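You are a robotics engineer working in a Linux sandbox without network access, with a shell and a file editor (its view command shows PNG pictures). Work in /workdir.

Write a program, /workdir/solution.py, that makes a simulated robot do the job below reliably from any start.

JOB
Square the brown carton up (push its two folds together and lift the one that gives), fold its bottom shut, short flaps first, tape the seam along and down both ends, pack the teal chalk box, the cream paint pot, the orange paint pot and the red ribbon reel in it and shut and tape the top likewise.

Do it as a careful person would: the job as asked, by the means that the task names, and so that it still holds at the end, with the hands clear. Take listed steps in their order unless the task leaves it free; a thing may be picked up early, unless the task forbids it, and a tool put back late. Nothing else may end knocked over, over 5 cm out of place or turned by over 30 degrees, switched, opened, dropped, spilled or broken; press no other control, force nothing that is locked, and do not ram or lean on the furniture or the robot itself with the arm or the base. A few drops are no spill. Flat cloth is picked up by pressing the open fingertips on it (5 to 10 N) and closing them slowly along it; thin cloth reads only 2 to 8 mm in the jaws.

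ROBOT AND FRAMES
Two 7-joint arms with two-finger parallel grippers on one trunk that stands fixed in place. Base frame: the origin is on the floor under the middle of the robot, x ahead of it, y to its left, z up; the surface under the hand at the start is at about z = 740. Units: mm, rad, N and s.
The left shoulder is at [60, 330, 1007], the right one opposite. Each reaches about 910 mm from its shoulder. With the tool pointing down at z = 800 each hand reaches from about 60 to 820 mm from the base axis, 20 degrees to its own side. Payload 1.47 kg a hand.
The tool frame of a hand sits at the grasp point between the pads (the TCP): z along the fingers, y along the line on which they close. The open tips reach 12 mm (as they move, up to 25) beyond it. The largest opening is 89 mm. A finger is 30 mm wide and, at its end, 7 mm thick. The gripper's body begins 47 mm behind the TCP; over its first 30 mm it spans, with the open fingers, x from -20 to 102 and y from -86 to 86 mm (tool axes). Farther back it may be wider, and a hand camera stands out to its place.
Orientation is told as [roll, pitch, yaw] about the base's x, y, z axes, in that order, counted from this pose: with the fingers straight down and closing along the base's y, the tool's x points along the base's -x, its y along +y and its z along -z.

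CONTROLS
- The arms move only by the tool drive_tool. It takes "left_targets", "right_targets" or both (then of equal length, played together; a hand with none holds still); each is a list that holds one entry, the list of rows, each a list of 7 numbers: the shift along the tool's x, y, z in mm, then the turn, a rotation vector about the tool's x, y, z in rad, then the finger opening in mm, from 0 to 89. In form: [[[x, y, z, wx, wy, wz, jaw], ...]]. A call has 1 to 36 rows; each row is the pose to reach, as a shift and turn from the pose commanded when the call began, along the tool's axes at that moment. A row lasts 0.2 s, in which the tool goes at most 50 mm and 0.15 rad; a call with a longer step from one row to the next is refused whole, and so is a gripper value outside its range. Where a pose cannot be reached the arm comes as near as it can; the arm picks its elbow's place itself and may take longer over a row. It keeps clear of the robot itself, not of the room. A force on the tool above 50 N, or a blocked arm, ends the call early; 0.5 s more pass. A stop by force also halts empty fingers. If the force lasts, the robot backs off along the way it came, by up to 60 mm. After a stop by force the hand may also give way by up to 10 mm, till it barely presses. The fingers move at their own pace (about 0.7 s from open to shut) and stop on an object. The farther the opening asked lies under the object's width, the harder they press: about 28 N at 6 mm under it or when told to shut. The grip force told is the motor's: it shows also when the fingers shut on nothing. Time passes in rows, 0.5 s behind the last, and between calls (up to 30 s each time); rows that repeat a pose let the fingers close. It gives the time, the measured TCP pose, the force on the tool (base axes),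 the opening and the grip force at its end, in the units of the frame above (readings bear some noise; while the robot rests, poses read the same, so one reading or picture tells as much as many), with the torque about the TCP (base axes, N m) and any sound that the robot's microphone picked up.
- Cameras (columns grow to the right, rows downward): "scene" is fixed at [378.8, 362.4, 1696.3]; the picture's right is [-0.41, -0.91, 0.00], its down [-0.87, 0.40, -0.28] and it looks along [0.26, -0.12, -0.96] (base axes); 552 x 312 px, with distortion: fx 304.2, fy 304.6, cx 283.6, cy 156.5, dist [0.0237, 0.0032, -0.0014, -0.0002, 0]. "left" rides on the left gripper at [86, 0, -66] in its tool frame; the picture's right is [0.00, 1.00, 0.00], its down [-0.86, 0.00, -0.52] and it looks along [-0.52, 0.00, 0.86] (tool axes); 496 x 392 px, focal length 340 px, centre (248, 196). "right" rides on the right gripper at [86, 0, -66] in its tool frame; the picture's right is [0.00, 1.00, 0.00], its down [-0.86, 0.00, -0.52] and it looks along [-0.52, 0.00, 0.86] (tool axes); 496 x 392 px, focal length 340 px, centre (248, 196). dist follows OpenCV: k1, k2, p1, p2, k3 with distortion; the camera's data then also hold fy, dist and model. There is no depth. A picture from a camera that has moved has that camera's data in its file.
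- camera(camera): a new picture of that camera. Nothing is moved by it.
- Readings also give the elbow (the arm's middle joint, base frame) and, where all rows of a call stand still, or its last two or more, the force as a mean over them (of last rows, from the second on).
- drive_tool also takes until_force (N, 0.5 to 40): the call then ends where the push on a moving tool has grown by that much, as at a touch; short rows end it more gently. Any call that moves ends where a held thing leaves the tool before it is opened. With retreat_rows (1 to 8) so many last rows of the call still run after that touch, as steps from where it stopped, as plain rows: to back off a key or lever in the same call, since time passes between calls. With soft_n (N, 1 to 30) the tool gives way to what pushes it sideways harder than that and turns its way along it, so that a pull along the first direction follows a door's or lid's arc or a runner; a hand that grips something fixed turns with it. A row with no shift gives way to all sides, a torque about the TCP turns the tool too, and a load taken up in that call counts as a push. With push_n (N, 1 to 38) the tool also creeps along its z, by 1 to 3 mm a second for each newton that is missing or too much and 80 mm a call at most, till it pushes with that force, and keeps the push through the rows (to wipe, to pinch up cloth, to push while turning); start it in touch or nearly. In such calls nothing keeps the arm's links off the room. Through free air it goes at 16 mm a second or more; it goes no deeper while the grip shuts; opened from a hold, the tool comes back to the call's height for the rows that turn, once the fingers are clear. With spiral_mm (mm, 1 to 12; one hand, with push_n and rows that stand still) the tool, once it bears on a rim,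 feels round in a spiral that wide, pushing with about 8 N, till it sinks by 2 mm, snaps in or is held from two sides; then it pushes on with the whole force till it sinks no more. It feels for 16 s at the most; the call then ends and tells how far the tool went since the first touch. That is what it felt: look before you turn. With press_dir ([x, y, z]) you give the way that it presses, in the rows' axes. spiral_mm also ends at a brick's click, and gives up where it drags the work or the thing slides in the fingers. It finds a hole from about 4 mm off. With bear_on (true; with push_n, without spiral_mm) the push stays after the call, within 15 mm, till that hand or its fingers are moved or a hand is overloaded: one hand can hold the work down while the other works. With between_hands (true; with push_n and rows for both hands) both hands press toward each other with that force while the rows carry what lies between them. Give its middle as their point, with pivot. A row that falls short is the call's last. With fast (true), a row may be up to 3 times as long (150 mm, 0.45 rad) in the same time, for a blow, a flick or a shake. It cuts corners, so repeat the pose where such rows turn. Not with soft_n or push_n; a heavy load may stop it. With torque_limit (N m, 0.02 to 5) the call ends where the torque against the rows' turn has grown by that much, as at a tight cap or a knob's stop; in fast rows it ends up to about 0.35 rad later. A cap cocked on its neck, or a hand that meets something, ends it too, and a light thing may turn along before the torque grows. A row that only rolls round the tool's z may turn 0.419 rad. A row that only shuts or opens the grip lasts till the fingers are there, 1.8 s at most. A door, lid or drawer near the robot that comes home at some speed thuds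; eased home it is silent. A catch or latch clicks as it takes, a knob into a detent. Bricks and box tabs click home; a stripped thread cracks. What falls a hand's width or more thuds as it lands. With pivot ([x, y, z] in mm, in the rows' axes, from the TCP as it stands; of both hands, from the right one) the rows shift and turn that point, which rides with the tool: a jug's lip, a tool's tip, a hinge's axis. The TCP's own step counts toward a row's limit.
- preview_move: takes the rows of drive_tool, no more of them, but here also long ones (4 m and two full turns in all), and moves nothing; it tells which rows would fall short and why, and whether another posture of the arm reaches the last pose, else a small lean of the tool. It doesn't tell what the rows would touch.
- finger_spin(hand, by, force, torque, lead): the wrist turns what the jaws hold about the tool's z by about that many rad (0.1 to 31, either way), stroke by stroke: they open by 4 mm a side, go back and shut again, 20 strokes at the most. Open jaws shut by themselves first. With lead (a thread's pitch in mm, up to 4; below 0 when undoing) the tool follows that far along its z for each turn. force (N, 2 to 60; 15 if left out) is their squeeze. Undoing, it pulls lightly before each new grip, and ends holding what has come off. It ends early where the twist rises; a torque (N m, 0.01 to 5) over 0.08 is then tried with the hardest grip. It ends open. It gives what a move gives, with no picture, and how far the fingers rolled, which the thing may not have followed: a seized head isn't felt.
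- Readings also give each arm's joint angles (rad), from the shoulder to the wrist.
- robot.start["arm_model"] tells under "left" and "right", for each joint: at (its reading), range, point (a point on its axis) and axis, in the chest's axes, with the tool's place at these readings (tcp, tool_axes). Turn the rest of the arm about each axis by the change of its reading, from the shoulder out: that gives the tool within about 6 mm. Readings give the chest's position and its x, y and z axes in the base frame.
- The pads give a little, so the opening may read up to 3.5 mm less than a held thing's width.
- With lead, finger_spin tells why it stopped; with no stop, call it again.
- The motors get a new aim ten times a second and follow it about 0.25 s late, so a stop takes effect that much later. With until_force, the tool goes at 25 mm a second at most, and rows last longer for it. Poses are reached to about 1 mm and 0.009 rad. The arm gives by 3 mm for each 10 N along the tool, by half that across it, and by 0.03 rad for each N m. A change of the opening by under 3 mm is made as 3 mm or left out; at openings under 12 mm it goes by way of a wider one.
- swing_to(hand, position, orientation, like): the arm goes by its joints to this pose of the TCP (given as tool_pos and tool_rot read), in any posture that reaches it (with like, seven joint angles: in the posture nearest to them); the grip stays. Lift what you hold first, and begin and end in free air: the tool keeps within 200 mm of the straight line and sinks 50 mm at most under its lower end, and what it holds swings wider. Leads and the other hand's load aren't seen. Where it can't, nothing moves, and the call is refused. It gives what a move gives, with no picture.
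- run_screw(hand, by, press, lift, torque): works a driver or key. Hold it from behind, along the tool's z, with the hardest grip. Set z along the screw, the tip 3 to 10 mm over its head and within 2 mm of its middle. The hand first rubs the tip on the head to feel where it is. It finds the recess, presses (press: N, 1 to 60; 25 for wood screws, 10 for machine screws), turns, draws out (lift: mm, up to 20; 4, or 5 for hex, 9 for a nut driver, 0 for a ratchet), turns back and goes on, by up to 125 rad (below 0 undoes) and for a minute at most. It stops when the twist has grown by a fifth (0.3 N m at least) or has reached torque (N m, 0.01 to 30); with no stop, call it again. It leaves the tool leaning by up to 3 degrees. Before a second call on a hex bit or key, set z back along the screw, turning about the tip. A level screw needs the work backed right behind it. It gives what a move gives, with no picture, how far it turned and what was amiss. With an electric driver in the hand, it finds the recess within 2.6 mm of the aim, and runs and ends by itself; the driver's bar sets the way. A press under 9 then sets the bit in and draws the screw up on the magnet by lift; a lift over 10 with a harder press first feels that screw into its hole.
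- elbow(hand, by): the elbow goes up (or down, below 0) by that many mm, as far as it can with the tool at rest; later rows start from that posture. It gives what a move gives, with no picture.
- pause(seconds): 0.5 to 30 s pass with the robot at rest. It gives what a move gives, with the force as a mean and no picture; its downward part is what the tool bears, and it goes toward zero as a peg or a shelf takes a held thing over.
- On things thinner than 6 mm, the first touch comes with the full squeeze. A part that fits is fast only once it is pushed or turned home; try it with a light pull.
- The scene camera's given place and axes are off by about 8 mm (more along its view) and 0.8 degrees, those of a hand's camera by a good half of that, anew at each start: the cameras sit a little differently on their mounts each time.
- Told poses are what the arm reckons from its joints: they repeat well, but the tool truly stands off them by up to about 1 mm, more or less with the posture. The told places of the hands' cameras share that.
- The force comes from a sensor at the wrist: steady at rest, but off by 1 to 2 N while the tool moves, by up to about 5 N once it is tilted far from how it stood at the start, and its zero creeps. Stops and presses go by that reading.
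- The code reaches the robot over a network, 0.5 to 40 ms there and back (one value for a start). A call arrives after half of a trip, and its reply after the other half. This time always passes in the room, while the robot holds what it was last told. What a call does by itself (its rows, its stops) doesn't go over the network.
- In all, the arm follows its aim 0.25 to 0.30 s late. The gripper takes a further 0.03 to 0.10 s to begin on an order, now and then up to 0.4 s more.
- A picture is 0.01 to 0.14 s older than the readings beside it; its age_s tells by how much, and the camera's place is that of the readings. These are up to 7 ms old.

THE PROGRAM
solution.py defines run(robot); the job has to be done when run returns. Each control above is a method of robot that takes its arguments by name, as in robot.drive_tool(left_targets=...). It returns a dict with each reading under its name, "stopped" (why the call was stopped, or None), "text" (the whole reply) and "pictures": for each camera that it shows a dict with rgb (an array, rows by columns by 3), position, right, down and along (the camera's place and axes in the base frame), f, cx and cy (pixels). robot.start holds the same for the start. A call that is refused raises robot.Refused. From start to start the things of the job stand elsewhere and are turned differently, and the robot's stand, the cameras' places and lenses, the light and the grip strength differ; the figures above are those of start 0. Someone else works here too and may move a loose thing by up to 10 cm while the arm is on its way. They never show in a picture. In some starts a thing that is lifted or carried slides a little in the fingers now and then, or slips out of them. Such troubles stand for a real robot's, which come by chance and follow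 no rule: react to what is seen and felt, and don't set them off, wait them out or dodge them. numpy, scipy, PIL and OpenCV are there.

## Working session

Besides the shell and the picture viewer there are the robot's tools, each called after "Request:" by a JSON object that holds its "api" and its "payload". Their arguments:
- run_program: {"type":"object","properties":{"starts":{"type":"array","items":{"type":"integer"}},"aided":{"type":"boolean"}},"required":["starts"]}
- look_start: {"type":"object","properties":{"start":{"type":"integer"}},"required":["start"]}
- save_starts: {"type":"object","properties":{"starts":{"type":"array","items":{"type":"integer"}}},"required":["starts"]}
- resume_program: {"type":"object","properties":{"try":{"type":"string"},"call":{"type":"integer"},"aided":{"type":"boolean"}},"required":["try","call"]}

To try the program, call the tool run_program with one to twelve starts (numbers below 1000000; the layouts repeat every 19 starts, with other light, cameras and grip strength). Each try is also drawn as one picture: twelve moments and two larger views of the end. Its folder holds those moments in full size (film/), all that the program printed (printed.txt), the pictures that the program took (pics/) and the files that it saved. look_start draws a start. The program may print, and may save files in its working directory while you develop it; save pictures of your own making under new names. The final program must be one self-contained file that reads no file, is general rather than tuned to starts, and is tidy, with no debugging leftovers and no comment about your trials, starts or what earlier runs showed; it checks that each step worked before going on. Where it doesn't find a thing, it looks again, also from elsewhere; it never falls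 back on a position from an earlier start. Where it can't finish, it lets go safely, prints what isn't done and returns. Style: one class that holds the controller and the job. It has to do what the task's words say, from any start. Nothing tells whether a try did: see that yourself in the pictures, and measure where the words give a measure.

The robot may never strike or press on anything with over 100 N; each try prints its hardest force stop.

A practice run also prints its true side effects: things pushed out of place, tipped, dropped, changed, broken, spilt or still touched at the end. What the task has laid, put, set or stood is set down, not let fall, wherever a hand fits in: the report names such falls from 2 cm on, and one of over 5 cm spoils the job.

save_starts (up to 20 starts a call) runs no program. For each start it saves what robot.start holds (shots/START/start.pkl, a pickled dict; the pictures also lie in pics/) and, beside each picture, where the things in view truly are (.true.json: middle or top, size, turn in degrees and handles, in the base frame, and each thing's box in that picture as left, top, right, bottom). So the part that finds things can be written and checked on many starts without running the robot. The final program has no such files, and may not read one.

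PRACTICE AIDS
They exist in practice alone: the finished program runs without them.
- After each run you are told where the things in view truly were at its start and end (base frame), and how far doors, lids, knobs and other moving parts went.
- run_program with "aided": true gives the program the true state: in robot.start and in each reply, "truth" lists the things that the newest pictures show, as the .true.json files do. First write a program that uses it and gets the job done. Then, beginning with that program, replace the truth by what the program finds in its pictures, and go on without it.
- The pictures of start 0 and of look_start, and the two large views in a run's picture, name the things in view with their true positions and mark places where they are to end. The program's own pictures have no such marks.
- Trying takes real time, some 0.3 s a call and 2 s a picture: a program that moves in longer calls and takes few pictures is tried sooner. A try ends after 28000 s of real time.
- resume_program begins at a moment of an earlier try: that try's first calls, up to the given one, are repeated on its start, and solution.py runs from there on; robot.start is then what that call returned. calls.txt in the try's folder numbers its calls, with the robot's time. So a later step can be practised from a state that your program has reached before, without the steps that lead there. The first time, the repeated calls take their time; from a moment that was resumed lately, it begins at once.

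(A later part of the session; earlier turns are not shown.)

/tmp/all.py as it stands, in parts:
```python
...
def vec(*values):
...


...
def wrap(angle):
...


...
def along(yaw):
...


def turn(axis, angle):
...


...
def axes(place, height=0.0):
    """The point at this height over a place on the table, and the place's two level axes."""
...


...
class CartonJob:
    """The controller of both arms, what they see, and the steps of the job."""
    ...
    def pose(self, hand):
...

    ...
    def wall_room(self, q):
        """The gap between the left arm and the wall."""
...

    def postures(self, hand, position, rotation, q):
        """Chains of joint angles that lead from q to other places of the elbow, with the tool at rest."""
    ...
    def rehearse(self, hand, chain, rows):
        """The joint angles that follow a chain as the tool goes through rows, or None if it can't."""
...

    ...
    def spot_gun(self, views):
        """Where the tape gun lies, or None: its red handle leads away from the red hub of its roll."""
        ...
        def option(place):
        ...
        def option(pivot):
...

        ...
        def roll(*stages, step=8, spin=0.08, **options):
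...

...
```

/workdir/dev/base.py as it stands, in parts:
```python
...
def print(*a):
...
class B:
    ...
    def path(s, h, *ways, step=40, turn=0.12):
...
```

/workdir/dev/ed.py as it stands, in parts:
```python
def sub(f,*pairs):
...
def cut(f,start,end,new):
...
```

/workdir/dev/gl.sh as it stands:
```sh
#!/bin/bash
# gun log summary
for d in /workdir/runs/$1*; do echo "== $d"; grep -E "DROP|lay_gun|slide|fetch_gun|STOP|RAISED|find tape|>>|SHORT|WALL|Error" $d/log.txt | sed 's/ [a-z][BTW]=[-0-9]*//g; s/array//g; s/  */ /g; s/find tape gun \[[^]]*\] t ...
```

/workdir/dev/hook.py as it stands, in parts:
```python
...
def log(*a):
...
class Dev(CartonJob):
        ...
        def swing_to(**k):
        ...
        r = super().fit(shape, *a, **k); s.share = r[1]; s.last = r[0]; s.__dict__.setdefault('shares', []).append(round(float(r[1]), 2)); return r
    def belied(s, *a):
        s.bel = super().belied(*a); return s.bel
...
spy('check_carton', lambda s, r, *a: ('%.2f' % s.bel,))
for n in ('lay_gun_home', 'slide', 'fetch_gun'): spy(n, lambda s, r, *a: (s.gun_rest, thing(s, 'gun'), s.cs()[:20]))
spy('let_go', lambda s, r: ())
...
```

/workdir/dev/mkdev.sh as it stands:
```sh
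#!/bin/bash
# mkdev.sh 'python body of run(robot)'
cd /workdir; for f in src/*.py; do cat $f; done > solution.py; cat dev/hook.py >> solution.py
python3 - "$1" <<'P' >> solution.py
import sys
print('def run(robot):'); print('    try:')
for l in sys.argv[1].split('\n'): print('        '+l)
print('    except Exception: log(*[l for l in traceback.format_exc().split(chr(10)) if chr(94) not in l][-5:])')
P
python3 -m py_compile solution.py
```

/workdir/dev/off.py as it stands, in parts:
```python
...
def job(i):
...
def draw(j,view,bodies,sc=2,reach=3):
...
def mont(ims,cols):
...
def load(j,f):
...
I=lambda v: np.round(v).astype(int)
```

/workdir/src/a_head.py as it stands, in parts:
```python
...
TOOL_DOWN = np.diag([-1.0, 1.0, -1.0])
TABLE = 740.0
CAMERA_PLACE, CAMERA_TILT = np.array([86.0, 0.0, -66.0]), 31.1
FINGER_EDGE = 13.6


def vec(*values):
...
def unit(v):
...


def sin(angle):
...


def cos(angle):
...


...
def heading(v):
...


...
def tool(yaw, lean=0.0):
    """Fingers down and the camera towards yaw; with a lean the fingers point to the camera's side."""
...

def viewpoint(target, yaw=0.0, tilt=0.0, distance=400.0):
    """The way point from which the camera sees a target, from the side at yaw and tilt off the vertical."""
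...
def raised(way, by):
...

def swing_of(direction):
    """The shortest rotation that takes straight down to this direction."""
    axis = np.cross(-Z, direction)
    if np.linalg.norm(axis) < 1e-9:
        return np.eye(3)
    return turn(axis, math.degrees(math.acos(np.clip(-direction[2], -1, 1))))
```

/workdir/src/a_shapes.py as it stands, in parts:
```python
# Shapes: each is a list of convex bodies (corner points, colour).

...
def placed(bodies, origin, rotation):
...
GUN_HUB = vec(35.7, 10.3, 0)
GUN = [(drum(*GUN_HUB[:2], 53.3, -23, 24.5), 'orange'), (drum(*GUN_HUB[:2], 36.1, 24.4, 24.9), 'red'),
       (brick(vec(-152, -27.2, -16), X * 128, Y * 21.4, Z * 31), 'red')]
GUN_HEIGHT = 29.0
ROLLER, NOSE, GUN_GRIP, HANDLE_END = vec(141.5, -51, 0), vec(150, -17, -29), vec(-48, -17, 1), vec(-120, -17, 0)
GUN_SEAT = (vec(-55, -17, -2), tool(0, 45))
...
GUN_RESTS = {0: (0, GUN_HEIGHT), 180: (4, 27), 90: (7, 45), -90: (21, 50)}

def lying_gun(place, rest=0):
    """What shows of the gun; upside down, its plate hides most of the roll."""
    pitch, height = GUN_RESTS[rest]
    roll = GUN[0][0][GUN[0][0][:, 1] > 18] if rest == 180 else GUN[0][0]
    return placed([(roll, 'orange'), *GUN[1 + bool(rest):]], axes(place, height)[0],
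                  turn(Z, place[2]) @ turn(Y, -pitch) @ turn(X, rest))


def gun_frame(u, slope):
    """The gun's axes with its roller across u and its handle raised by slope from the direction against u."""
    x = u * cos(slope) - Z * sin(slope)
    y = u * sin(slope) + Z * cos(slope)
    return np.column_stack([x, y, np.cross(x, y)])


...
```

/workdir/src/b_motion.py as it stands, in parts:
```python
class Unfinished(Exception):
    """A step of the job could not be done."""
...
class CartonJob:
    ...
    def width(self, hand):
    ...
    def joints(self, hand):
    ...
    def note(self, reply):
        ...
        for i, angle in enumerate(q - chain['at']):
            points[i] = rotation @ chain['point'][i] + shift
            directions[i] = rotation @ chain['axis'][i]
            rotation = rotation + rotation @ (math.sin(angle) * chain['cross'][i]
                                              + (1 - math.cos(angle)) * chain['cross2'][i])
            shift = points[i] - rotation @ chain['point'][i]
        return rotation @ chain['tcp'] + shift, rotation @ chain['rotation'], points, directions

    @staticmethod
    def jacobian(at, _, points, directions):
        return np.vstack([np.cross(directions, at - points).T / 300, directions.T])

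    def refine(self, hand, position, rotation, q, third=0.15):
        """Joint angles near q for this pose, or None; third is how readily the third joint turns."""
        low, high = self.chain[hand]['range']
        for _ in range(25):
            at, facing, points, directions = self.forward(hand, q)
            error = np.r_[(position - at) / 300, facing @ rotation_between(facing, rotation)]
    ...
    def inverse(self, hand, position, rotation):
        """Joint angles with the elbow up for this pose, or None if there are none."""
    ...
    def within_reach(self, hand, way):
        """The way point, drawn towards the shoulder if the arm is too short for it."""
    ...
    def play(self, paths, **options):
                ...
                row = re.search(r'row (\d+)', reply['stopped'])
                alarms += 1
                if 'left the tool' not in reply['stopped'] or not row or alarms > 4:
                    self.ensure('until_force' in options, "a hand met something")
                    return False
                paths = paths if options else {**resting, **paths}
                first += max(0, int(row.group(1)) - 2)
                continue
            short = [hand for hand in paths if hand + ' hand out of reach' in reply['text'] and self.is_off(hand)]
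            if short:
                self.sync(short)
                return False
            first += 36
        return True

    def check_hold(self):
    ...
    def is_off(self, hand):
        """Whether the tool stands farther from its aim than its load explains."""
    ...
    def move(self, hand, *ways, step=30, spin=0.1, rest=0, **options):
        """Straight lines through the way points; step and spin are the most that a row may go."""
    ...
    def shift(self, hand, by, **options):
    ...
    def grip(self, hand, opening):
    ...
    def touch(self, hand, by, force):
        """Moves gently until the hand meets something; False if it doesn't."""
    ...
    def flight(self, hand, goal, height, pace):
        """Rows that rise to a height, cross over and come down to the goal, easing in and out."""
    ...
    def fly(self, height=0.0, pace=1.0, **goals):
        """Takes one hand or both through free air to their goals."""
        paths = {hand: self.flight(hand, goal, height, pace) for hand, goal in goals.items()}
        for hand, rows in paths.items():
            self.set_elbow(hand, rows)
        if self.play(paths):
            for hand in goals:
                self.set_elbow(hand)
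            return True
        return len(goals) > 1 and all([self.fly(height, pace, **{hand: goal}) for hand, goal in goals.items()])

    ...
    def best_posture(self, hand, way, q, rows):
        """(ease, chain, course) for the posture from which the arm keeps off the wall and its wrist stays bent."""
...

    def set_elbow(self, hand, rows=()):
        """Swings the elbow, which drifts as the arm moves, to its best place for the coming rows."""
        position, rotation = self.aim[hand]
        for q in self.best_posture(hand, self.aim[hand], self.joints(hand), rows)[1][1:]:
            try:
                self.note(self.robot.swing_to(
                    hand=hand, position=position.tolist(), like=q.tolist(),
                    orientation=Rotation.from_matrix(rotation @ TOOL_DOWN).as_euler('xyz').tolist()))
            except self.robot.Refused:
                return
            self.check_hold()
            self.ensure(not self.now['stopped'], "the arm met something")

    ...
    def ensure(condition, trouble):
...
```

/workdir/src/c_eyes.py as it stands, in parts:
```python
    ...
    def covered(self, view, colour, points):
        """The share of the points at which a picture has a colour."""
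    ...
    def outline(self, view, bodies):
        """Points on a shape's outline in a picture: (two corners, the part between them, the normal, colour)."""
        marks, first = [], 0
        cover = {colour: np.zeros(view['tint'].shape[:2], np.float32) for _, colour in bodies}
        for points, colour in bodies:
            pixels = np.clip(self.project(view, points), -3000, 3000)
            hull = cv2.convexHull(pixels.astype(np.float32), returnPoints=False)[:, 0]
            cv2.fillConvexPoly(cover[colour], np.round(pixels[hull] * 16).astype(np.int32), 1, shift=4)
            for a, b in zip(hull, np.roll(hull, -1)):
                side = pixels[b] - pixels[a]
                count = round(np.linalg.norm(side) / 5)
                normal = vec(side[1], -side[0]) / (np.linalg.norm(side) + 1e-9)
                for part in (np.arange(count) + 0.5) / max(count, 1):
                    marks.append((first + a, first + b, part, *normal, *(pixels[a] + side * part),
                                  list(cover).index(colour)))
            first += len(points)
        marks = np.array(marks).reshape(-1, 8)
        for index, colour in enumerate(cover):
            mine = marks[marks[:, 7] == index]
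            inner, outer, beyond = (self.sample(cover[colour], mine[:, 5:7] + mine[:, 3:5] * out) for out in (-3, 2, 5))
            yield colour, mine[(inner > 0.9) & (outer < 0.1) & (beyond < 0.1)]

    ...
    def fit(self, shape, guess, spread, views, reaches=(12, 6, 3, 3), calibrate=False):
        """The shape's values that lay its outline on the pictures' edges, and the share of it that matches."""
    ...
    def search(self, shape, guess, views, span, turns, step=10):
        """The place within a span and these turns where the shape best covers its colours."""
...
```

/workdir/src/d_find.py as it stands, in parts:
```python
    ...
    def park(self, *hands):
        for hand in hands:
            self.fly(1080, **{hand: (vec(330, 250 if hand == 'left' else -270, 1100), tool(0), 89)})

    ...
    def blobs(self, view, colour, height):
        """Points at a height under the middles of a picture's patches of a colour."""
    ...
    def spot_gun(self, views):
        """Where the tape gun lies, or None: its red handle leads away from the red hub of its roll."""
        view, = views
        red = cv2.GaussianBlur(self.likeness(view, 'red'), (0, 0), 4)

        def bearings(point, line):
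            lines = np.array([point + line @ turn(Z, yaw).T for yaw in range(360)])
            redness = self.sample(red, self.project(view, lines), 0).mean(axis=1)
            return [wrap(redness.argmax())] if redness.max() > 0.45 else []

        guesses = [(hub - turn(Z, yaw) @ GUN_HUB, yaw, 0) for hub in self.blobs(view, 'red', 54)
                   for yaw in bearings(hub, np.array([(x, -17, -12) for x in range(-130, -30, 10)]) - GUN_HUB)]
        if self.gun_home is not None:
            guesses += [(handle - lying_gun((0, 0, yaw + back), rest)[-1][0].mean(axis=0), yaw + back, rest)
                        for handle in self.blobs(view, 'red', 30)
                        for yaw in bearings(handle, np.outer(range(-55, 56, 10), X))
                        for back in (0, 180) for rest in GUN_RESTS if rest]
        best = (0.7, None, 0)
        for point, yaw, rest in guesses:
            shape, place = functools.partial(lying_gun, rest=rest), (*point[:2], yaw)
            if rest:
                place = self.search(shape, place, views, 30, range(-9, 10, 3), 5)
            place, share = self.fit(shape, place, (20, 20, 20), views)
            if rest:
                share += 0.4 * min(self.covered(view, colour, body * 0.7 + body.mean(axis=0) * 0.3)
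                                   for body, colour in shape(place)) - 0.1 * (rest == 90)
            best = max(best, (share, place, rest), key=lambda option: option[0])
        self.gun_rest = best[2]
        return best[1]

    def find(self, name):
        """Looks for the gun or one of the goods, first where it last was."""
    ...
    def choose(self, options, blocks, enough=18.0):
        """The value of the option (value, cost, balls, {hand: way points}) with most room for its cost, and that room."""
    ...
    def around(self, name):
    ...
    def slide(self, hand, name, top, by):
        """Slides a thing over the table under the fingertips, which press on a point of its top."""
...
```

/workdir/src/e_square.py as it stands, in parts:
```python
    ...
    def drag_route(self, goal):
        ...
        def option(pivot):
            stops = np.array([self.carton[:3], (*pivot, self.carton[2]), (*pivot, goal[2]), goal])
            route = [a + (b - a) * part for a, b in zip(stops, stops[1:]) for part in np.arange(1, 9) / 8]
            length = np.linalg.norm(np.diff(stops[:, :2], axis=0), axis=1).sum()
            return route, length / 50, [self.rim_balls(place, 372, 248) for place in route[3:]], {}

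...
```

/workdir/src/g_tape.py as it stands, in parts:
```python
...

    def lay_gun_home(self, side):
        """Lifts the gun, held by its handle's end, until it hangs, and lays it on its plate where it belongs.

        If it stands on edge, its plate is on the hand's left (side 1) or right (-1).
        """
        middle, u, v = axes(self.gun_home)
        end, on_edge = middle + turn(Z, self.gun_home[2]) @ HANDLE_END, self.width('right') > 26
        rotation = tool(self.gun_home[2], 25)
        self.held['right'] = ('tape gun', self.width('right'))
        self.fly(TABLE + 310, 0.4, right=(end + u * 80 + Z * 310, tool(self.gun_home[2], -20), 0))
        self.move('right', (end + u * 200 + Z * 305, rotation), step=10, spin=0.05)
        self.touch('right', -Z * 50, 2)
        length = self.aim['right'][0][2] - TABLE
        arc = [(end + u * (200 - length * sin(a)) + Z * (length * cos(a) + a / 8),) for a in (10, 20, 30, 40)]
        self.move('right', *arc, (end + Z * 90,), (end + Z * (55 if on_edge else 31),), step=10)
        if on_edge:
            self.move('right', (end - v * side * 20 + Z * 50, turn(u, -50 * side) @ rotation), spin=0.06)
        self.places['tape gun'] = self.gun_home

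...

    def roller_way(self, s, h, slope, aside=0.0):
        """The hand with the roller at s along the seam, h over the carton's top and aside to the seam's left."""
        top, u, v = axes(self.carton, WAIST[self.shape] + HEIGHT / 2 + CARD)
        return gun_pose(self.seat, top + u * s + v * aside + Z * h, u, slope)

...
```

View /workdir/pics/m.png

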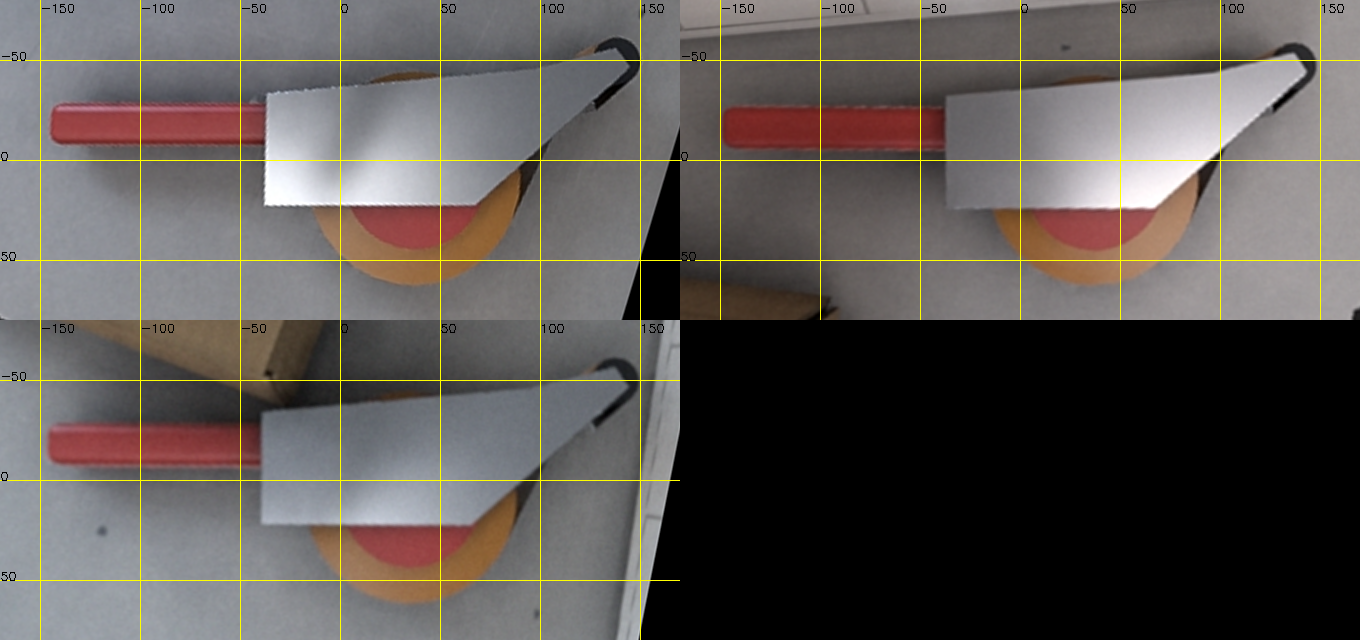

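```bash
cd /workdir && cat dev/ed.py && python3 - <<'E'
import sys; sys.path.insert(0,'dev')
from ed import *
sub('src/a_shapes.py',
("# Shapes: each is a list of convex bodies (corner points, colour).", "# Shapes: each is a list of convex bodies (corner points, colour); one without a colour hides those before it."),
("""GUN_HEIGHT = 29.0
""","""GUN_PLATE = (np.array([(-38, -33, -28), (-38, 23, -28), (68, 23, -28), (144, -46, -28), (137, -53, -28)], float), None)
# Points on the roll and on the handle that show however the gun lies.
GUN_MARKS = [(np.array([GUN_HUB + along(a) * 48 for a in range(30, 151, 15)]), 'orange'),
             (np.array([(x, -17, 0) for x in range(-145, -45, 12)], float), 'red')]
GUN_HEIGHT = 29.0
"""))
cut('src/a_shapes.py',"def lying_gun(","def gun_frame(",'''def lying_gun(place, rest=0, bodies=None):
    """The gun in one of its rests, or other bodies that are given in its axes."""
    pitch, height = GUN_RESTS[rest]
    bodies = bodies or {0: GUN, 180: [GUN[0], GUN[2], GUN_PLATE]}.get(rest, [GUN[0], GUN[2]])
    return placed(bodies, axes(place, height)[0], turn(Z, place[2]) @ turn(Y, -pitch) @ turn(X, rest))


''')
sub('src/c_eyes.py',
("for _, colour in bodies}\n        for points","for _, colour in bodies if colour}\n        for points"),
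("""            cv2.fillConvexPoly(cover[colour], np.round(pixels[hull] * 16).astype(np.int32), 1, shift=4)
            for a, b in zip(hull, np.roll(hull, -1)):
""","""            for mask in [cover[colour]] if colour else cover.values():
                cv2.fillConvexPoly(mask, np.round(pixels[hull] * 16).astype(np.int32), 1 if colour else 0.5, shift=4)
            for a, b in zip(hull, np.roll(hull, -1)) if colour else ():
"""))
cut('src/d_find.py',"            guesses += [(handle - lying_gun","        self.gun_rest = best[2]",'''            guesses += [(handle + along(yaw + back) * 90 - turn(Z, yaw + back) @ turn(X, rest) @ (0, -17, 0), yaw + back, rest)
                        for handle in self.blobs(view, 'red', 30)
                        for yaw in bearings(handle, np.outer(range(-45, 46, 10), X))
                        for back in (0, 180) for rest in GUN_RESTS if rest]
        best = (0.6, None, 0)
        for point, yaw, rest in guesses:
            shape, marks = (functools.partial(lying_gun, rest=rest, bodies=bodies) for bodies in (None, GUN_MARKS))
            place = (*point[:2], yaw)
            if rest:
                place = self.search(marks, place, views, 30, range(-9, 10, 3), 5)
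            place, share = self.fit(shape, place, (20, 20, 20), views)
            if rest:
                seen = min(self.covered(view, colour, points) for points, colour in marks(place))
                share = min(share + 0.1 * (rest == -90), seen + 0.25)
            best = max(best, (share, place, rest), key=lambda option: option[0])
''')
E
cd dev && time python3 t29.py
```

```text
def sub(f,*pairs):
    s=open('/workdir/src/'+f).read()
    for a,b in pairs:
        assert s.count(a)==1,(f,a,s.count(a))
        s=s.replace(a,b)
    open('/workdir/src/'+f,'w').write(s)
def cut(f,start,end,new):
    s=open('/workdir/src/'+f).read(); i=s.index(start); k=s.index(end,i) if end else len(s)
    open('/workdir/src/'+f,'w').write(s[:i]+new+s[k:])
[((0, 0, 'WRONG'), 1), ((0, 0, 'none'), 9), ((0, 0, 'ok'), 39), ((0, 90, 'WRONG'), 4), ((0, 90, 'none'), 8), ((0, 90, 'ok'), 7), ((0, 180, 'WRONG'), 4), ((0, 180, 'none'), 21), ((0, 180, 'ok'), 6), ((1, 0, 'WRONG'), 3), ((1, 0, 'none'), 18), ((1, 0, 'ok'), 155), ((1, 90, 'WRONG'), 2), ((1, 90, 'none'), 6), ((1, 90, 'ok'), 32), ((1, 180, 'WRONG'), 6), ((1, 180, 'none'), 65), ((1, 180, 'ok'), 46)]
070_start12 145 1 180 WRONG [  42  215 -176] 180 0.78
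070_start12 184 0 180 WRONG [  47  214 -179] 180 0.94
070_start12 188 1 180 none None 0 0.55
070_start14 187 1 90 none None 0 0.59
070_start14 205 0 90 WRONG [176  65 168] -90 0.75
070_start17 178 1 180 none None 0 0.51
070_start17 250 1 90 WRONG [-6 21 -8] 90 0.54
070_start17 269 1 90 none None 0 0.51
/070_start8 242 1 180 none None 0 0.6
/070_start8 285 1 180 none None 0 0.56
/070_start8 331 1 180 none None 0 0.51
072_start19 224 1 0 WRONG [176  10 179] 180 0.81
072_start37 409 1 180 none None 0 0.48
073_start20 159 0 90 WRONG [ -31  189 -170] -90 0.8
073_start20 221 1 0 WRONG [ 154   81 -179] 180 0.85
073_start27 270 0 180 WRONG [ 203   -9 -178] 180 0.83
073_start27 328 1 180 none None 0 0.47
073_start27 369 1 90 none None 0 0.26
073_start27 481 0 180 WRONG [ -74  203 -178] 180 0.89
073_start28 162 1 180 none None 0 0.42
073_start28 194 1 0 none None 0 0.64
073_start33 174 1 180 none None 0 0.51
073_start33 184 1 180 none None 0 0.42
073_start33 202 1 180 none None 0 0.5
073_start33 365 1 180 none None 0 0.49
073_start33 379 1 180 none None 0 0.48
073_start33 490 1 180 WRONG [-153  150 -178] 180 0.72
073_start36 067 0 0 WRONG [  34 -103  -98] -90 0.76
073_start36 240 1 0 WRONG [177  30 179] 180 0.8
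073_start36 321 1 180 none None 0 0.6
073_start36 323 1 180 WRONG [-112  178 -177] 180 0.73
073_start36 396 1 180 WRONG [166 143 180] 180 0.78
073_start36 398 1 180 none None 0 0.55
073_start36 414 1 180 none None 0 0.56
073_start36 422 1 180 none None 0 0.47Traceback (most recent call last):
  File "<stdin>", line 3, in <module>
  File "/workdir/dev/ed.py", line 2, in sub
    s=open('/workdir/src/'+f).read()
      ~~~~^^^^^^^^^^^^^^^^^^^
FileNotFoundError: [Errno 2] No such file or directory: '/workdir/src/src/a_shapes.py'

real	3m12.080s
user	6m13.112s
sys	0m2.712s
```

```bash
cd /workdir && python3 - <<'E' && cd dev && sed -i 's/^    with Pool/    keep=[]; seen=set()\n    for r,f in A:\n        p,T,rd,_,_=pickle.load(open(f,"rb")); T=[t for t in T if t["name"]=="red tape gun"]\n        if not T or p["along"][2]>-0.95: continue\n        k=(r,tuple(I(T[0]["centre"])\/\/8),tuple(I(p["position"])\/\/30))\n        if k not in seen: seen.add(k); keep.append((r,f))\n    A=keep\n    with Pool/' t29.py && time OMP_NUM_THREADS=1 python3 t29.py
import sys; sys.path.insert(0,'dev')
from ed import *
sub('a_shapes.py',
("# Shapes: each is a list of convex bodies (corner points, colour).", "# Shapes: each is a list of convex bodies (corner points, colour); one without a colour hides those before it."),
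("""GUN_HEIGHT = 29.0
""","""GUN_PLATE = (np.array([(-38, -33, -28), (-38, 23, -28), (68, 23, -28), (144, -46, -28), (137, -53, -28)], float), None)
# Points on the roll and on the handle that show however the gun lies.
GUN_MARKS = [(np.array([GUN_HUB + along(a) * 48 for a in range(30, 151, 15)]), 'orange'),
             (np.array([(x, -17, 0) for x in range(-145, -45, 12)], float), 'red')]
GUN_HEIGHT = 29.0
"""))
cut('a_shapes.py',"def lying_gun(","def gun_frame(",'''def lying_gun(place, rest=0, bodies=None):
    """The gun in one of its rests, or other bodies that are given in its axes."""
    pitch, height = GUN_RESTS[rest]
    bodies = bodies or {0: GUN, 180: [GUN[0], GUN[2], GUN_PLATE]}.get(rest, [GUN[0], GUN[2]])
    return placed(bodies, axes(place, height)[0], turn(Z, place[2]) @ turn(Y, -pitch) @ turn(X, rest))


''')
sub('c_eyes.py',
("for _, colour in bodies}\n        for points","for _, colour in bodies if colour}\n        for points"),
("""            cv2.fillConvexPoly(cover[colour], np.round(pixels[hull] * 16).astype(np.int32), 1, shift=4)
            for a, b in zip(hull, np.roll(hull, -1)):
""","""            for mask in [cover[colour]] if colour else cover.values():
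                cv2.fillConvexPoly(mask, np.round(pixels[hull] * 16).astype(np.int32), 1 if colour else 0.5, shift=4)
            for a, b in zip(hull, np.roll(hull, -1)) if colour else ():
"""))
cut('d_find.py',"            guesses += [(handle - lying_gun","        self.gun_rest = best[2]",'''            guesses += [(handle + along(yaw + back) * 90 - turn(Z, yaw + back) @ turn(X, rest) @ (0, -17, 0), yaw + back, rest)
                        for handle in self.blobs(view, 'red', 30)
                        for yaw in bearings(handle, np.outer(range(-45, 46, 10), X))
                        for back in (0, 180) for rest in GUN_RESTS if rest]
        best = (0.6, None, 0)
        for point, yaw, rest in guesses:
            shape, marks = (functools.partial(lying_gun, rest=rest, bodies=bodies) for bodies in (None, GUN_MARKS))
            place = (*point[:2], yaw)
            if rest:
                place = self.search(marks, place, views, 30, range(-9, 10, 3), 5)
            place, share = self.fit(shape, place, (20, 20, 20), views)
            if rest:
                seen = min(self.covered(view, colour, points) for points, colour in marks(place))
                share = min(share + 0.1 * (rest == -90), seen + 0.25)
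            best = max(best, (share, place, rest), key=lambda option: option[0])
''')
E
```

```text
[((0, 0, 'none'), 8), ((0, 0, 'ok'), 31), ((0, 90, 'none'), 10), ((0, 90, 'ok'), 4), ((0, 180, 'none'), 16), ((0, 180, 'ok'), 10), ((1, 0, 'none'), 4), ((1, 0, 'ok'), 73), ((1, 90, 'none'), 8), ((1, 90, 'ok'), 24), ((1, 180, 'none'), 12), ((1, 180, 'ok'), 55)]
070_start12 188 1 180 none None 0 0.57
070_start14 187 1 90 none None 0 0.57
070_start17 250 1 90 none None 0 0.58
/070_start8 285 1 180 none None 0 0.81
/070_start8 345 1 180 none None 0 0.57
072_start37 411 1 180 none None 0 0.49
073_start20 221 1 0 none None 0 0.84
073_start27 332 1 180 none None 0 0.46
073_start27 369 1 90 none None 0 0.25
073_start28 162 1 180 none None 0 0.58
073_start28 197 1 0 none None 0 0.54
073_start33 174 1 180 none None 0 0.52
073_start33 184 1 180 none None 0 0.49
073_start36 220 1 90 none None 0 0.51
073_start36 398 1 180 none None 0 0.77
073_start36 422 1 180 none None 0 0.6
real	1m20.790s
user	2m36.171s
sys	0m0.931s
```

```bash
cd /workdir/dev && cat > t31.py <<'E'
from off import *
ims=[]
for a in sys.argv[1:]:
    r,n=a.split(':')
    j=job(int(r.split('start')[1])%19); j.gun_home=vec(0,0,0); v=load(j,'/workdir/runs/%s/v_%sr.pkl'%(r,n)); T=v['T']['red tape gun']
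    F=[]
    def spy(shape,*a,**k):
        q=CartonJob.fit(j,shape,*a,**k); F.append((q[1],shape.keywords['rest'],q[0],shape)); return q
    j.fit=spy; p=j.spot_gun([v])
    F.sort(key=lambda f: np.linalg.norm(np.r_[f[2][:2]-T['centre'][:2],wrap(f[2][2]-T['yaw'])])-30*f[0])
    print(a,I(T['centre']),T['yaw'],T['tilt'],[(round(float(f[0]),2),f[1],I(f[2]).tolist(),[round(float(j.covered(v,c,P)),1) for P,c in lying_gun(f[2],f[1],GUN_MARKS)]) for f in F[:2]])
    ims.append(cv2.resize(draw(j,v,F[0][3](F[0][2]) if F else lying_gun((0,0,0))),None,fx=.42,fy=.42,interpolation=cv2.INTER_AREA))
mont(ims,3)
E
python3 t31.py 070_start14:187 070_start17:250 070_start8:285 070_start8:345 072_start37:411 073_start27:332 073_start28:162 073_start33:184 073_start36:220 073_start36:398 073_start36:422 073_start20:221
```

```text
070_start14:187 [450 -21 789] -154.0 90 [(0.39, 90, [453, -23, 208], [0.9, 1.0]), (0.57, -90, [441, -25, 206], [0.3, 1.0])]
070_start17:250 [675 -94 789] -162.0 90 [(0.58, 90, [669, -72, 190], [0.2, 1.0]), (0.3, -90, [649, -98, 198], [0.2, 1.0])]
070_start8:285 [ 669 -274  767] -154.0 176 [(0.59, 180, [664, -273, 205], [0.4, 1.0]), (0.18, -90, [666, -274, 200], [0.0, 1.0])]
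070_start8:345 [ 674 -150  767] -86.0 176 [(0.57, 180, [673, -150, 274], [0.0, 1.0]), (0.12, 90, [678, -145, 268], [0.0, 1.0])]
072_start37:411 [578 -10 767] 11.0 176 [(0.49, 180, [578, -10, 10], [1.0, 0.6]), (0.17, 0, [576, -18, -6], [0.0, 0.1])]
073_start27:332 [ 701 -166  767] -133.0 176 [(0.46, 180, [701, -170, 227], [0.2, 1.0]), (0.24, 90, [710, -168, 223], [0.0, 1.0])]
073_start28:162 [584 -68 767] 16.0 176 [(0.58, 180, [585, -67, 15], [1.0, 1.0]), (0.24, -90, [582, -62, 9], [0.0, 1.0])]
073_start33:184 [633 -49 768] -97.0 174 [(0.49, 180, [631, -49, 263], [1.0, 0.9]), (0.19, -90, [634, -41, 257], [0.0, 1.0])]
073_start36:220 [ 670 -176  789] 168.0 90 [(0.51, 90, [674, -164, 163], [0.8, 1.0]), (0.15, 180, [664, -172, 174], [0.6, 1.0])]
073_start36:398 [ 734 -156  767] -130.0 176 [(0.77, 180, [736, -156, 229], [0.0, 1.0]), (0.15, -90, [745, -171, 227], [0.0, 1.0])]
073_start36:422 [ 660 -296  767] 16.0 176 [(0.6, 180, [662, -295, 16], [0.4, 1.0]), (0.11, -90, [659, -293, 9], [0.0, 1.0])]
073_start20:221 [ 223 -391  769] -153.0 0 [(0.49, 0, [221, -390, -153], [0.0, 1.0]), (0.24, -90, [222, -376, 207], [0.0, 1.0])]
```

View /workdir/pics/m.png

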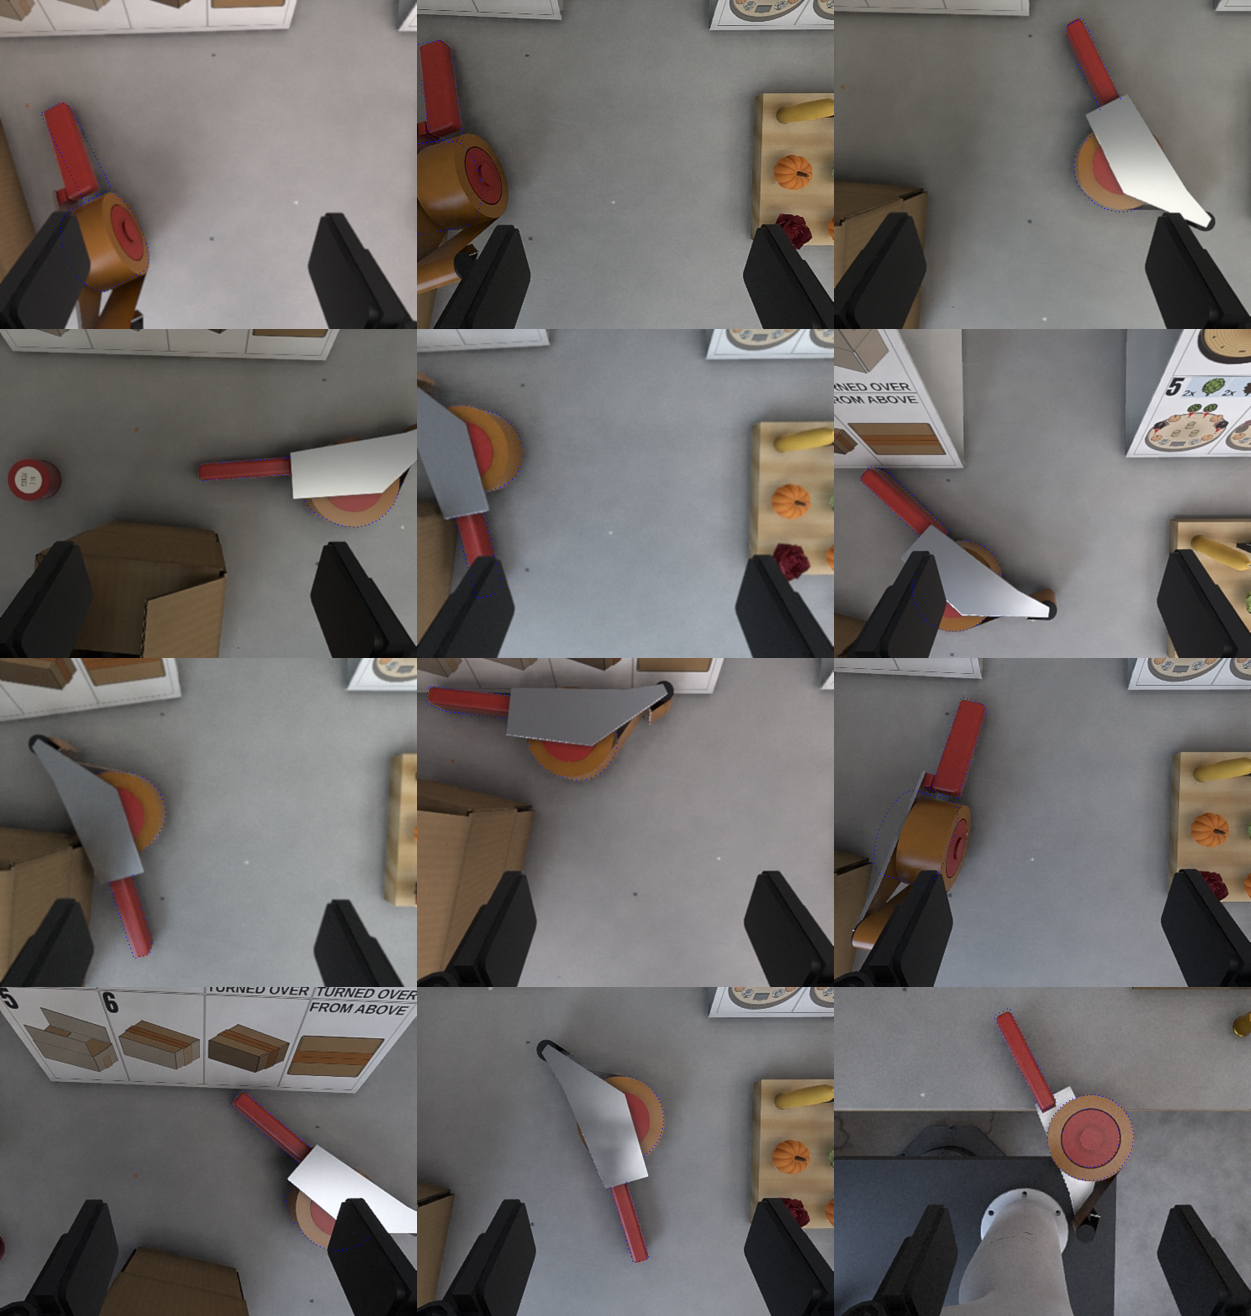

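```bash
cd /workdir && python3 - <<'E' && cd dev && OMP_NUM_THREADS=1 python3 t29.py
import sys; sys.path.insert(0,'dev')
from ed import *
sub('d_find.py',("best = (0.6, None, 0)","best = (0.5, None, 0)"),("seen + 0.25)","seen + 0.15)"))
E
```

```text
[((0, 0, 'none'), 7), ((0, 0, 'ok'), 32), ((0, 90, 'none'), 10), ((0, 90, 'ok'), 4), ((0, 180, 'none'), 13), ((0, 180, 'ok'), 13), ((1, 0, 'none'), 1), ((1, 0, 'ok'), 76), ((1, 90, 'none'), 7), ((1, 90, 'ok'), 25), ((1, 180, 'none'), 7), ((1, 180, 'ok'), 60)]
070_start14 187 1 90 none None 0 0.57
070_start17 250 1 90 none None 0 0.58
/070_start8 345 1 180 none None 0 0.57
072_start37 411 1 180 none None 0 0.49
073_start20 221 1 0 none None 0 0.84
073_start27 332 1 180 none None 0 0.46
073_start27 369 1 90 none None 0 0.25
073_start28 164 1 180 none None 0 0.22
073_start33 184 1 180 none None 0 0.49
073_start36 398 1 180 none None 0 0.77
```

```bash
cd /workdir && cp -r src keep/src_v073 && python3 - <<'E'
import sys; sys.path.insert(0,'dev')
from ed import *
sub('a_head.py',("def swing_of(",'''def route_through(*stops):
    """Places on the table along straight legs between these, and the length of it all."""
    legs = list(zip(np.array(stops), np.array(stops[1:])))
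    return ([a + (b - a) * part for a, b in legs for part in np.arange(1, 9) / 8],
            sum(np.linalg.norm((b - a)[:2]) for a, b in legs))


def swing_of('''))
cut('e_square.py',"            stops = np.array([self.carton[:3]","            return route, length / 50","""            route, length = route_through(self.carton[:3], (*pivot, self.carton[2]), (*pivot, goal[2]), goal)
""")
sub('a_shapes.py',("def gun_frame(",'''def handle_end(place, rest=0):
    """Where the hand takes the gun to bring it back after a fall."""
    return axes(place, 31)[0] + turn(Z, place[2]) @ turn(X, rest) @ HANDLE_END * (1, 1, 0)


def gun_balls(place, rest):
    """Balls on the table that make up the lying gun's footprint."""
    balls = np.array([(*GUN_HUB, 54), (*ROLLER, 13), (100, -25, 0, 25), (-140, -17, 0, 12), (-80, -17, 0, 12)])
    balls[:, :3] = axes(place)[0] + balls[:, :3] @ (turn(Z, place[2]) @ turn(X, rest)).T * (1, 1, 0)
    return balls


def gun_frame('''))
sub('b_motion.py',
("""        paths = {hand: self.flight(hand, goal, height, pace) for hand, goal in goals.items()}
""","""        for hand in goals:
            self.unwind(hand)
        paths = {hand: self.flight(hand, goal, height, pace) for hand, goal in goals.items()}
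"""))
cut('b_motion.py',"    def set_elbow(","    @staticmethod\n    def ensure",'''    def swing(self, hand, position, rotation, q):
        """Brings the arm into the posture nearest to these joint angles; False if that is refused."""
        try:
            self.note(self.robot.swing_to(
                hand=hand, position=position.tolist(), like=q.tolist(),
                orientation=Rotation.from_matrix(rotation @ TOOL_DOWN).as_euler('xyz').tolist()))
        except self.robot.Refused:
            return False
        self.aim[hand] = (position, rotation)
        self.check_hold()
        self.ensure(not self.now['stopped'], "the arm met something")
        return True

    def set_elbow(self, hand, rows=()):
        """Swings the elbow, which drifts as the arm moves, to its best place for the coming rows."""
        chain = self.best_posture(hand, self.aim[hand], self.joints(hand), rows)[1]
        all(self.swing(hand, *self.aim[hand], q) for q in chain[1:])

    def unwind(self, hand):
        """Takes an empty hand up and out of a posture in which its wrist has folded over."""
        q = self.joints(hand)
        if hand not in self.held and abs(q[4]) > (2.8 if q[5] > 0 else 1.5):
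            self.shift(hand, Z * max(0, 1100 - self.aim[hand][0][2]))
            self.swing(hand, PARKED[hand], tool(0), self.inverse(hand, PARKED[hand], tool(0)))

''')
sub('a_head.py',("FINGER_EDGE = 13.6\n","FINGER_EDGE = 13.6\nPARKED = {'left': np.array([400.0, 260.0, 1100.0]), 'right': np.array([380.0, -280.0, 1100.0])}\n"))
sub('d_find.py',("(vec(330, 250 if hand == 'left' else -270, 1100), tool(0), 89)","(PARKED[hand], tool(0), 89)"))
cut('g_tape.py',"    def lay_gun_home(","    def roller_way(",'''    def flip_gun(self):
        """Lifts the upside-down gun by its handle's end until it hangs, and lays it on its plate where it belongs."""
        end, u, yaw = handle_end(self.gun_home), along(self.gun_home[2]), self.gun_home[2]
        near = end - u * np.clip(np.linalg.norm((end - self.chain['right']['point'][0])[:2]) - 420, 0, 100)
        self.fly(TABLE + 310, 0.4, right=(near + u * 80 + Z * 279, tool(yaw, -20), 0))
        self.move('right', (near + u * 200 + Z * 274, tool(yaw, 25)), step=10, spin=0.05)
        self.touch('right', -Z * 50, 2)
        length = self.aim['right'][0][2] - TABLE
        arc = [(near + u * (200 - length * sin(a)) + Z * (length * cos(a) + a / 8 - 31),) for a in (10, 20, 30, 40)]
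        self.move('right', *arc, (near + Z * 60,), (end + Z * 15,), (end,), step=5, until_force=15)
        self.places['tape gun'] = self.gun_home

    def drag_gun(self, swing, twist, lean):
        """Slides the gun by its handle's end to where it can turn, turns it, and brings it home if that is all.

        twist is the hand's yaw against the gun's. A gun that stands on edge is rolled onto its plate.
        """
        start, rest = self.places['tape gun'], self.gun_rest
        yaw = start[2] + swing
        last = [(*self.gun_home[:2], yaw)] if not rest and abs(wrap(yaw - self.gun_home[2])) < 5 else []

        def option(pivot):
            route, length = route_through(start, (*pivot, start[2]), (*pivot, yaw), *last)
            ways = [(handle_end(place, rest) + Z * 10, tool(place[2] + twist, lean * max(0, 1 - k / 7)), 0)
                    for k, place in enumerate(route)]
            if rest % 180:
                rolled = turn(along(yaw), -50 * sin(rest)) @ ways[-1][1]
                ways += [raised(ways[-1], 14), (ways[-1][0] - along(yaw + 90) * 20 * sin(rest) + Z * 9, rolled, 0)]
            balls = [gun_balls(place, rest) for place in route[3:]]
            return (ways, route[-1]), length / 50, balls, {'right': ways[:2:-3]}

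        pivots = itertools.product(max(self.front + 70, 430) + np.arange(0, 181, 30), self.side - np.arange(690, 841, 25))
        (ways, place), _ = self.choose(map(option, [*pivots, self.gun_home[:2]]), self.around('tape gun'))
        self.move('right', *ways, step=5, spin=0.05, until_force=12)
        self.places['tape gun'] = place

    def fetch_gun(self):
        """Brings the gun back to its place after a fall."""
        for _ in range(9):
            self.find('tape gun')
            place, rest = self.find('tape gun'), self.gun_rest
            away = self.gun_home - place
            if not rest and np.linalg.norm(away[:2]) < 25 and abs(wrap(away[2])) < 12:
                return
            end, options = handle_end(place, rest), []
            bearing = heading(end - self.chain['right']['point'][0])
            flip = rest == 180 and abs(wrap(place[2] - bearing)) > 40
            swing = 0 if flip else np.clip(wrap(away[2] + 180 * (rest == 180)), -100, 100)
            for back, askew, lean in itertools.product((180,) if flip else (0, 180), (0, -9, 9), range(-48, 49, 12)):
                way = (end, tool(place[2] + back + askew, lean), 50)
                winding = max(abs(wrap(place[2] + back - bearing) + part) for part in (0, swing))
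                cost = abs(lean) / 10 + abs(askew) / 3 + max(0, winding - 130)
                options.append(((way, back, lean), cost, [], {'right': [way, raised(way, 60)]}))
            roll = (*gun_balls(place, rest)[0, :2], 0, 0, 0, 60, TABLE + (112 if rest % 180 else 60))
            (way, back, lean), room = self.choose(options, self.around('tape gun') + [roll])
            if room < 0:
                top = axes(place, 2 * GUN_RESTS[rest][1])[0] + along(place[2]) * 30
                self.slide('right', 'tape gun', top, unit((self.gun_home - end) * (1, 1, 0)) * 100)
                continue
            self.fly(1000, right=raised(way, 60))
            try:
                if self.move('right', way, step=4, until_force=6):
                    self.grip('right', 0)
                    if 17 < self.width('right') < 38:
                        self.held['right'] = ('tape gun', self.width('right'))
                        self.flip_gun() if flip else self.drag_gun(swing, back, lean)
            finally:
                self.held.pop('right', None)
                self.grip('right', 56)
                self.shift('right', self.aim['right'][1][:, 2] * -50 + Z * 30, step=10)
        raise Unfinished("the tape gun couldn't be brought back")

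''')
E
sed -i "s/('lay_gun_home', 'slide', 'fetch_gun')/('flip_gun', 'drag_gun', 'slide', 'fetch_gun')/" dev/hook.py
sed -i 's/DROP|lay_gun|/DROP|flip_gun|drag_gun|UNWIND|/' dev/gl.sh
python3 - <<'E'
s=open('/workdir/dev/hook.py').read()
s=s.replace("    def belied(s, *a):","""    def unwind(s, hand):
        q = s.joints(hand); n = s.n; super().unwind(hand)
        if s.n > n: log('  #%d UNWIND' % s.n, hand, I(q * 10), I(s.joints(hand) * 10))
    def belied(s, *a):""")
open('/workdir/dev/hook.py','w').write(s)
E
cat > dev/t32.py <<'E'
from off import *
j=job(14); j.side=475; j.front=236
for park in ((330,250),(400,260),(420,270),(440,250)):
  out=[]
  for c in ((440,45),(440,108),(547,100)):
    for yaw,tilt,d in ((100,33,430),(125,30,460),(70,25,400)):
        w=j.within_reach('left',viewpoint(vec(*c,864),yaw,tilt,d)); q=j.inverse('left',*w[:2])
        q=j.best_posture('left',w,q,())[1][-1]
        j.aim['left']=w[:2]; j.now={**j.now,'left_joint angles':q}
        rows=j.flight('left',(vec(*park,1100),tool(0),89),1080,1)
        e,ch,co=j.best_posture('left',w,q,rows); out.append('%d/%d'%(min(map(j.wall_room,co)),len(ch)))
  print(park,out)
E
cd dev && python3 t32.py
```

```text
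(330, 250) ['42/3', '40/3', '49/3', '62/3', '63/3', '60/3', '35/2', '44/3', '40/2']
(400, 260) ['57/3', '58/3', '62/3', '35/2', '40/2', '35/2', '48/2', '29/2', '54/2']
(420, 270) ['58/3', '33/2', '33/2', '38/2', '44/2', '38/2', '48/2', '34/2', '55/2']
(440, 250) ['36/2', '41/2', '39/2', '44/2', '49/2', '43/2', '30/1', '41/2', '30/1']
```

```bash
cd /workdir/dev && cat > t33.py <<'E'
from off import *
j=job(14); v=load(j,'/workdir/runs/073_start33/v_369l.pkl'); d=pickle.load(open('/workdir/runs/073_start33/s_370.pkl','rb')); j.side=d['side']; j.aim=d['aim']; j.jaw=d['jaw']
q=j.joints('left'); print(j.side,I(j.aim['left'][0]),I(q*10),j.wall_room(q))
for park in ((330,250),(400,260),(440,250)):
  rows=j.flight('left',(vec(*park,1100),tool(0),89),1080,1)
  print(park)
  for ch in j.postures('left',*j.aim['left'],q):
    co=j.rehearse('left',ch,rows); print('  ',len(ch),I(ch[-1]*10),None if co is None else (I(min(map(j.wall_room,co[1:]))),I(co[-1]*10)))
  e,ch,co=j.best_posture('left',j.aim['left'],q,rows); print(e,len(ch))
E
python3 t33.py
```

```text
474.0 [ 417  248 1161] [-1 -6  2 22  2 16  4] 62.55649897095037
(330, 250)
   1 [-1 -6  2 22  2 16  4] (np.int64(50), array([ 0, -7,  2, 22,  1, 16,  1]))
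   2 [-1 -4  2 19  2 16 18] (np.int64(-3), array([ 3, -7,  0, 22,  0, 16,  3]))
   3 [ 3 -4 -1 19  1 16 19] (np.int64(-51), array([ 7, -7, -2, 22, -1, 16,  5]))
   4 [ 6 -4 -3 19  0 16 20] (np.int64(-98), array([10, -8, -4, 22, -3, 16,  7]))
   5 [10 -5 -6 19 -2 16 22] (np.int64(-134), array([13, -9, -6, 22, -5, 17,  9]))
   2 [-8 -5  7 18  4 17 16] (np.int64(106), array([-3, -7,  4, 22,  2, 16,  0]))
   3 [-12  -7   8  18   6  18  14] (np.int64(111), array([-5, -8,  5, 22,  3, 17, -1]))
   4 [-14  -9   8  18   8  20  12] (np.int64(111), array([-8, -9,  6, 22,  5, 17, -3]))
   5 [-17 -11   8  17   9  22  11] (np.int64(111), array([-10, -11,   7,  22,   6,  19,  -5]))
0.0 1
(400, 260)
   1 [-1 -6  2 22  2 16  4] (np.int64(61), array([-1, -5,  2, 21,  1, 15,  1]))
   2 [-1 -4  2 19  2 16 18] (np.int64(21), array([ 2, -4,  0, 21,  0, 15,  2]))
   3 [ 3 -4 -1 19  1 16 19] (np.int64(-16), array([ 6, -5, -3, 21, -1, 15,  3]))
   4 [ 6 -4 -3 19  0 16 20] (np.int64(-59), array([10, -5, -6, 21, -3, 15,  5]))
   5 [10 -5 -6 19 -2 16 22] (np.int64(-106), array([13, -7, -8, 21, -5, 16,  7]))
   2 [-8 -5  7 18  4 17 16] (np.int64(105), array([-4, -5,  5, 21,  2, 15,  0]))
   3 [-12  -7   8  18   6  18  14] (np.int64(111), array([-7, -6,  6, 21,  3, 16, -1]))
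   4 [-14  -9   8  18   8  20  12] (np.int64(111), array([-9, -7,  8, 21,  5, 16, -3]))
   5 [-17 -11   8  17   9  22  11] (np.int64(111), array([-12,  -9,   8,  20,   6,  18,  -5]))
-0.30262090500352584 1
(440, 250)
   1 [-1 -6  2 22  2 16  4] (np.int64(62), array([-2, -3,  3, 20,  1, 15,  1]))
   2 [-1 -4  2 19  2 16 18] (np.int64(34), array([ 2, -3,  0, 20,  0, 15,  2]))
   3 [ 3 -4 -1 19  1 16 19] (np.int64(8), array([ 5, -3, -3, 20, -1, 15,  3]))
   4 [ 6 -4 -3 19  0 16 20] (np.int64(-25), array([ 9, -4, -6, 20, -2, 15,  4]))
   5 [10 -5 -6 19 -2 16 22] (np.int64(-74), array([14, -5, -9, 19, -4, 16,  6]))
   2 [-8 -5  7 18  4 17 16] (np.int64(96), array([-5, -4,  6, 20,  2, 15,  0]))
   3 [-12  -7   8  18   6  18  14] (np.int64(111), array([-8, -4,  8, 20,  3, 15, -1]))
   4 [-14  -9   8  18   8  20  12] (np.int64(111), array([-11,  -6,   9,  19,   5,  16,  -2]))
   5 [-17 -11   8  17   9  22  11] (np.int64(111), array([-14,  -9,  10,  19,   7,  18,  -4]))
-0.9606235972975125 1
```

```bash
cd /workdir/dev && cat >> t33.py <<'E'
print('pose',I(j.pose('left')[0]),I(heading(j.pose('left')[1][:,0])),'aim',I(j.aim['left'][0]),I(heading(j.aim['left'][1][:,0])))
E
python3 t33.py | tail -1; grep -nE "^ *36[0-9]" ../runs/073_start33/calls.txt | cut -c1-200; ls ../runs/073_start33 | grep -v pkl
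```

```text
pose [ 346  247 1111] 18 aim [ 417  248 1161] 100
360:360 831.0 s drive_tool
361:361 832.5 s drive_tool
362:362 834.2 s drive_tool
363:363 835.0 s drive_tool
364:364 835.0 s camera
365:365 835.0 s camera
366:366 836.6 s drive_tool
367:367 838.4 s drive_tool
368:368 839.4 s drive_tool
369:369 839.4 s camera
calls.txt
film
film.png
log.txt
pics
printed.txt
solution.py
```

```bash
cd /workdir && python3 - <<'E'
import sys; sys.path.insert(0,'dev')
from ed import *
sub('b_motion.py',("short = [hand for hand in paths if hand + ' hand out of reach' in reply['text'] and self.is_off(hand)]",
"short = [hand for hand in paths if 'out of reach' in reply['text'] and self.is_off(hand)]"))
E
dev/mkdev.sh "j=Dev(robot); prefix(j); drops(j,[('out',.55),('back',1),('out',1),('back',.7)])"
```

```text
(no output)
```

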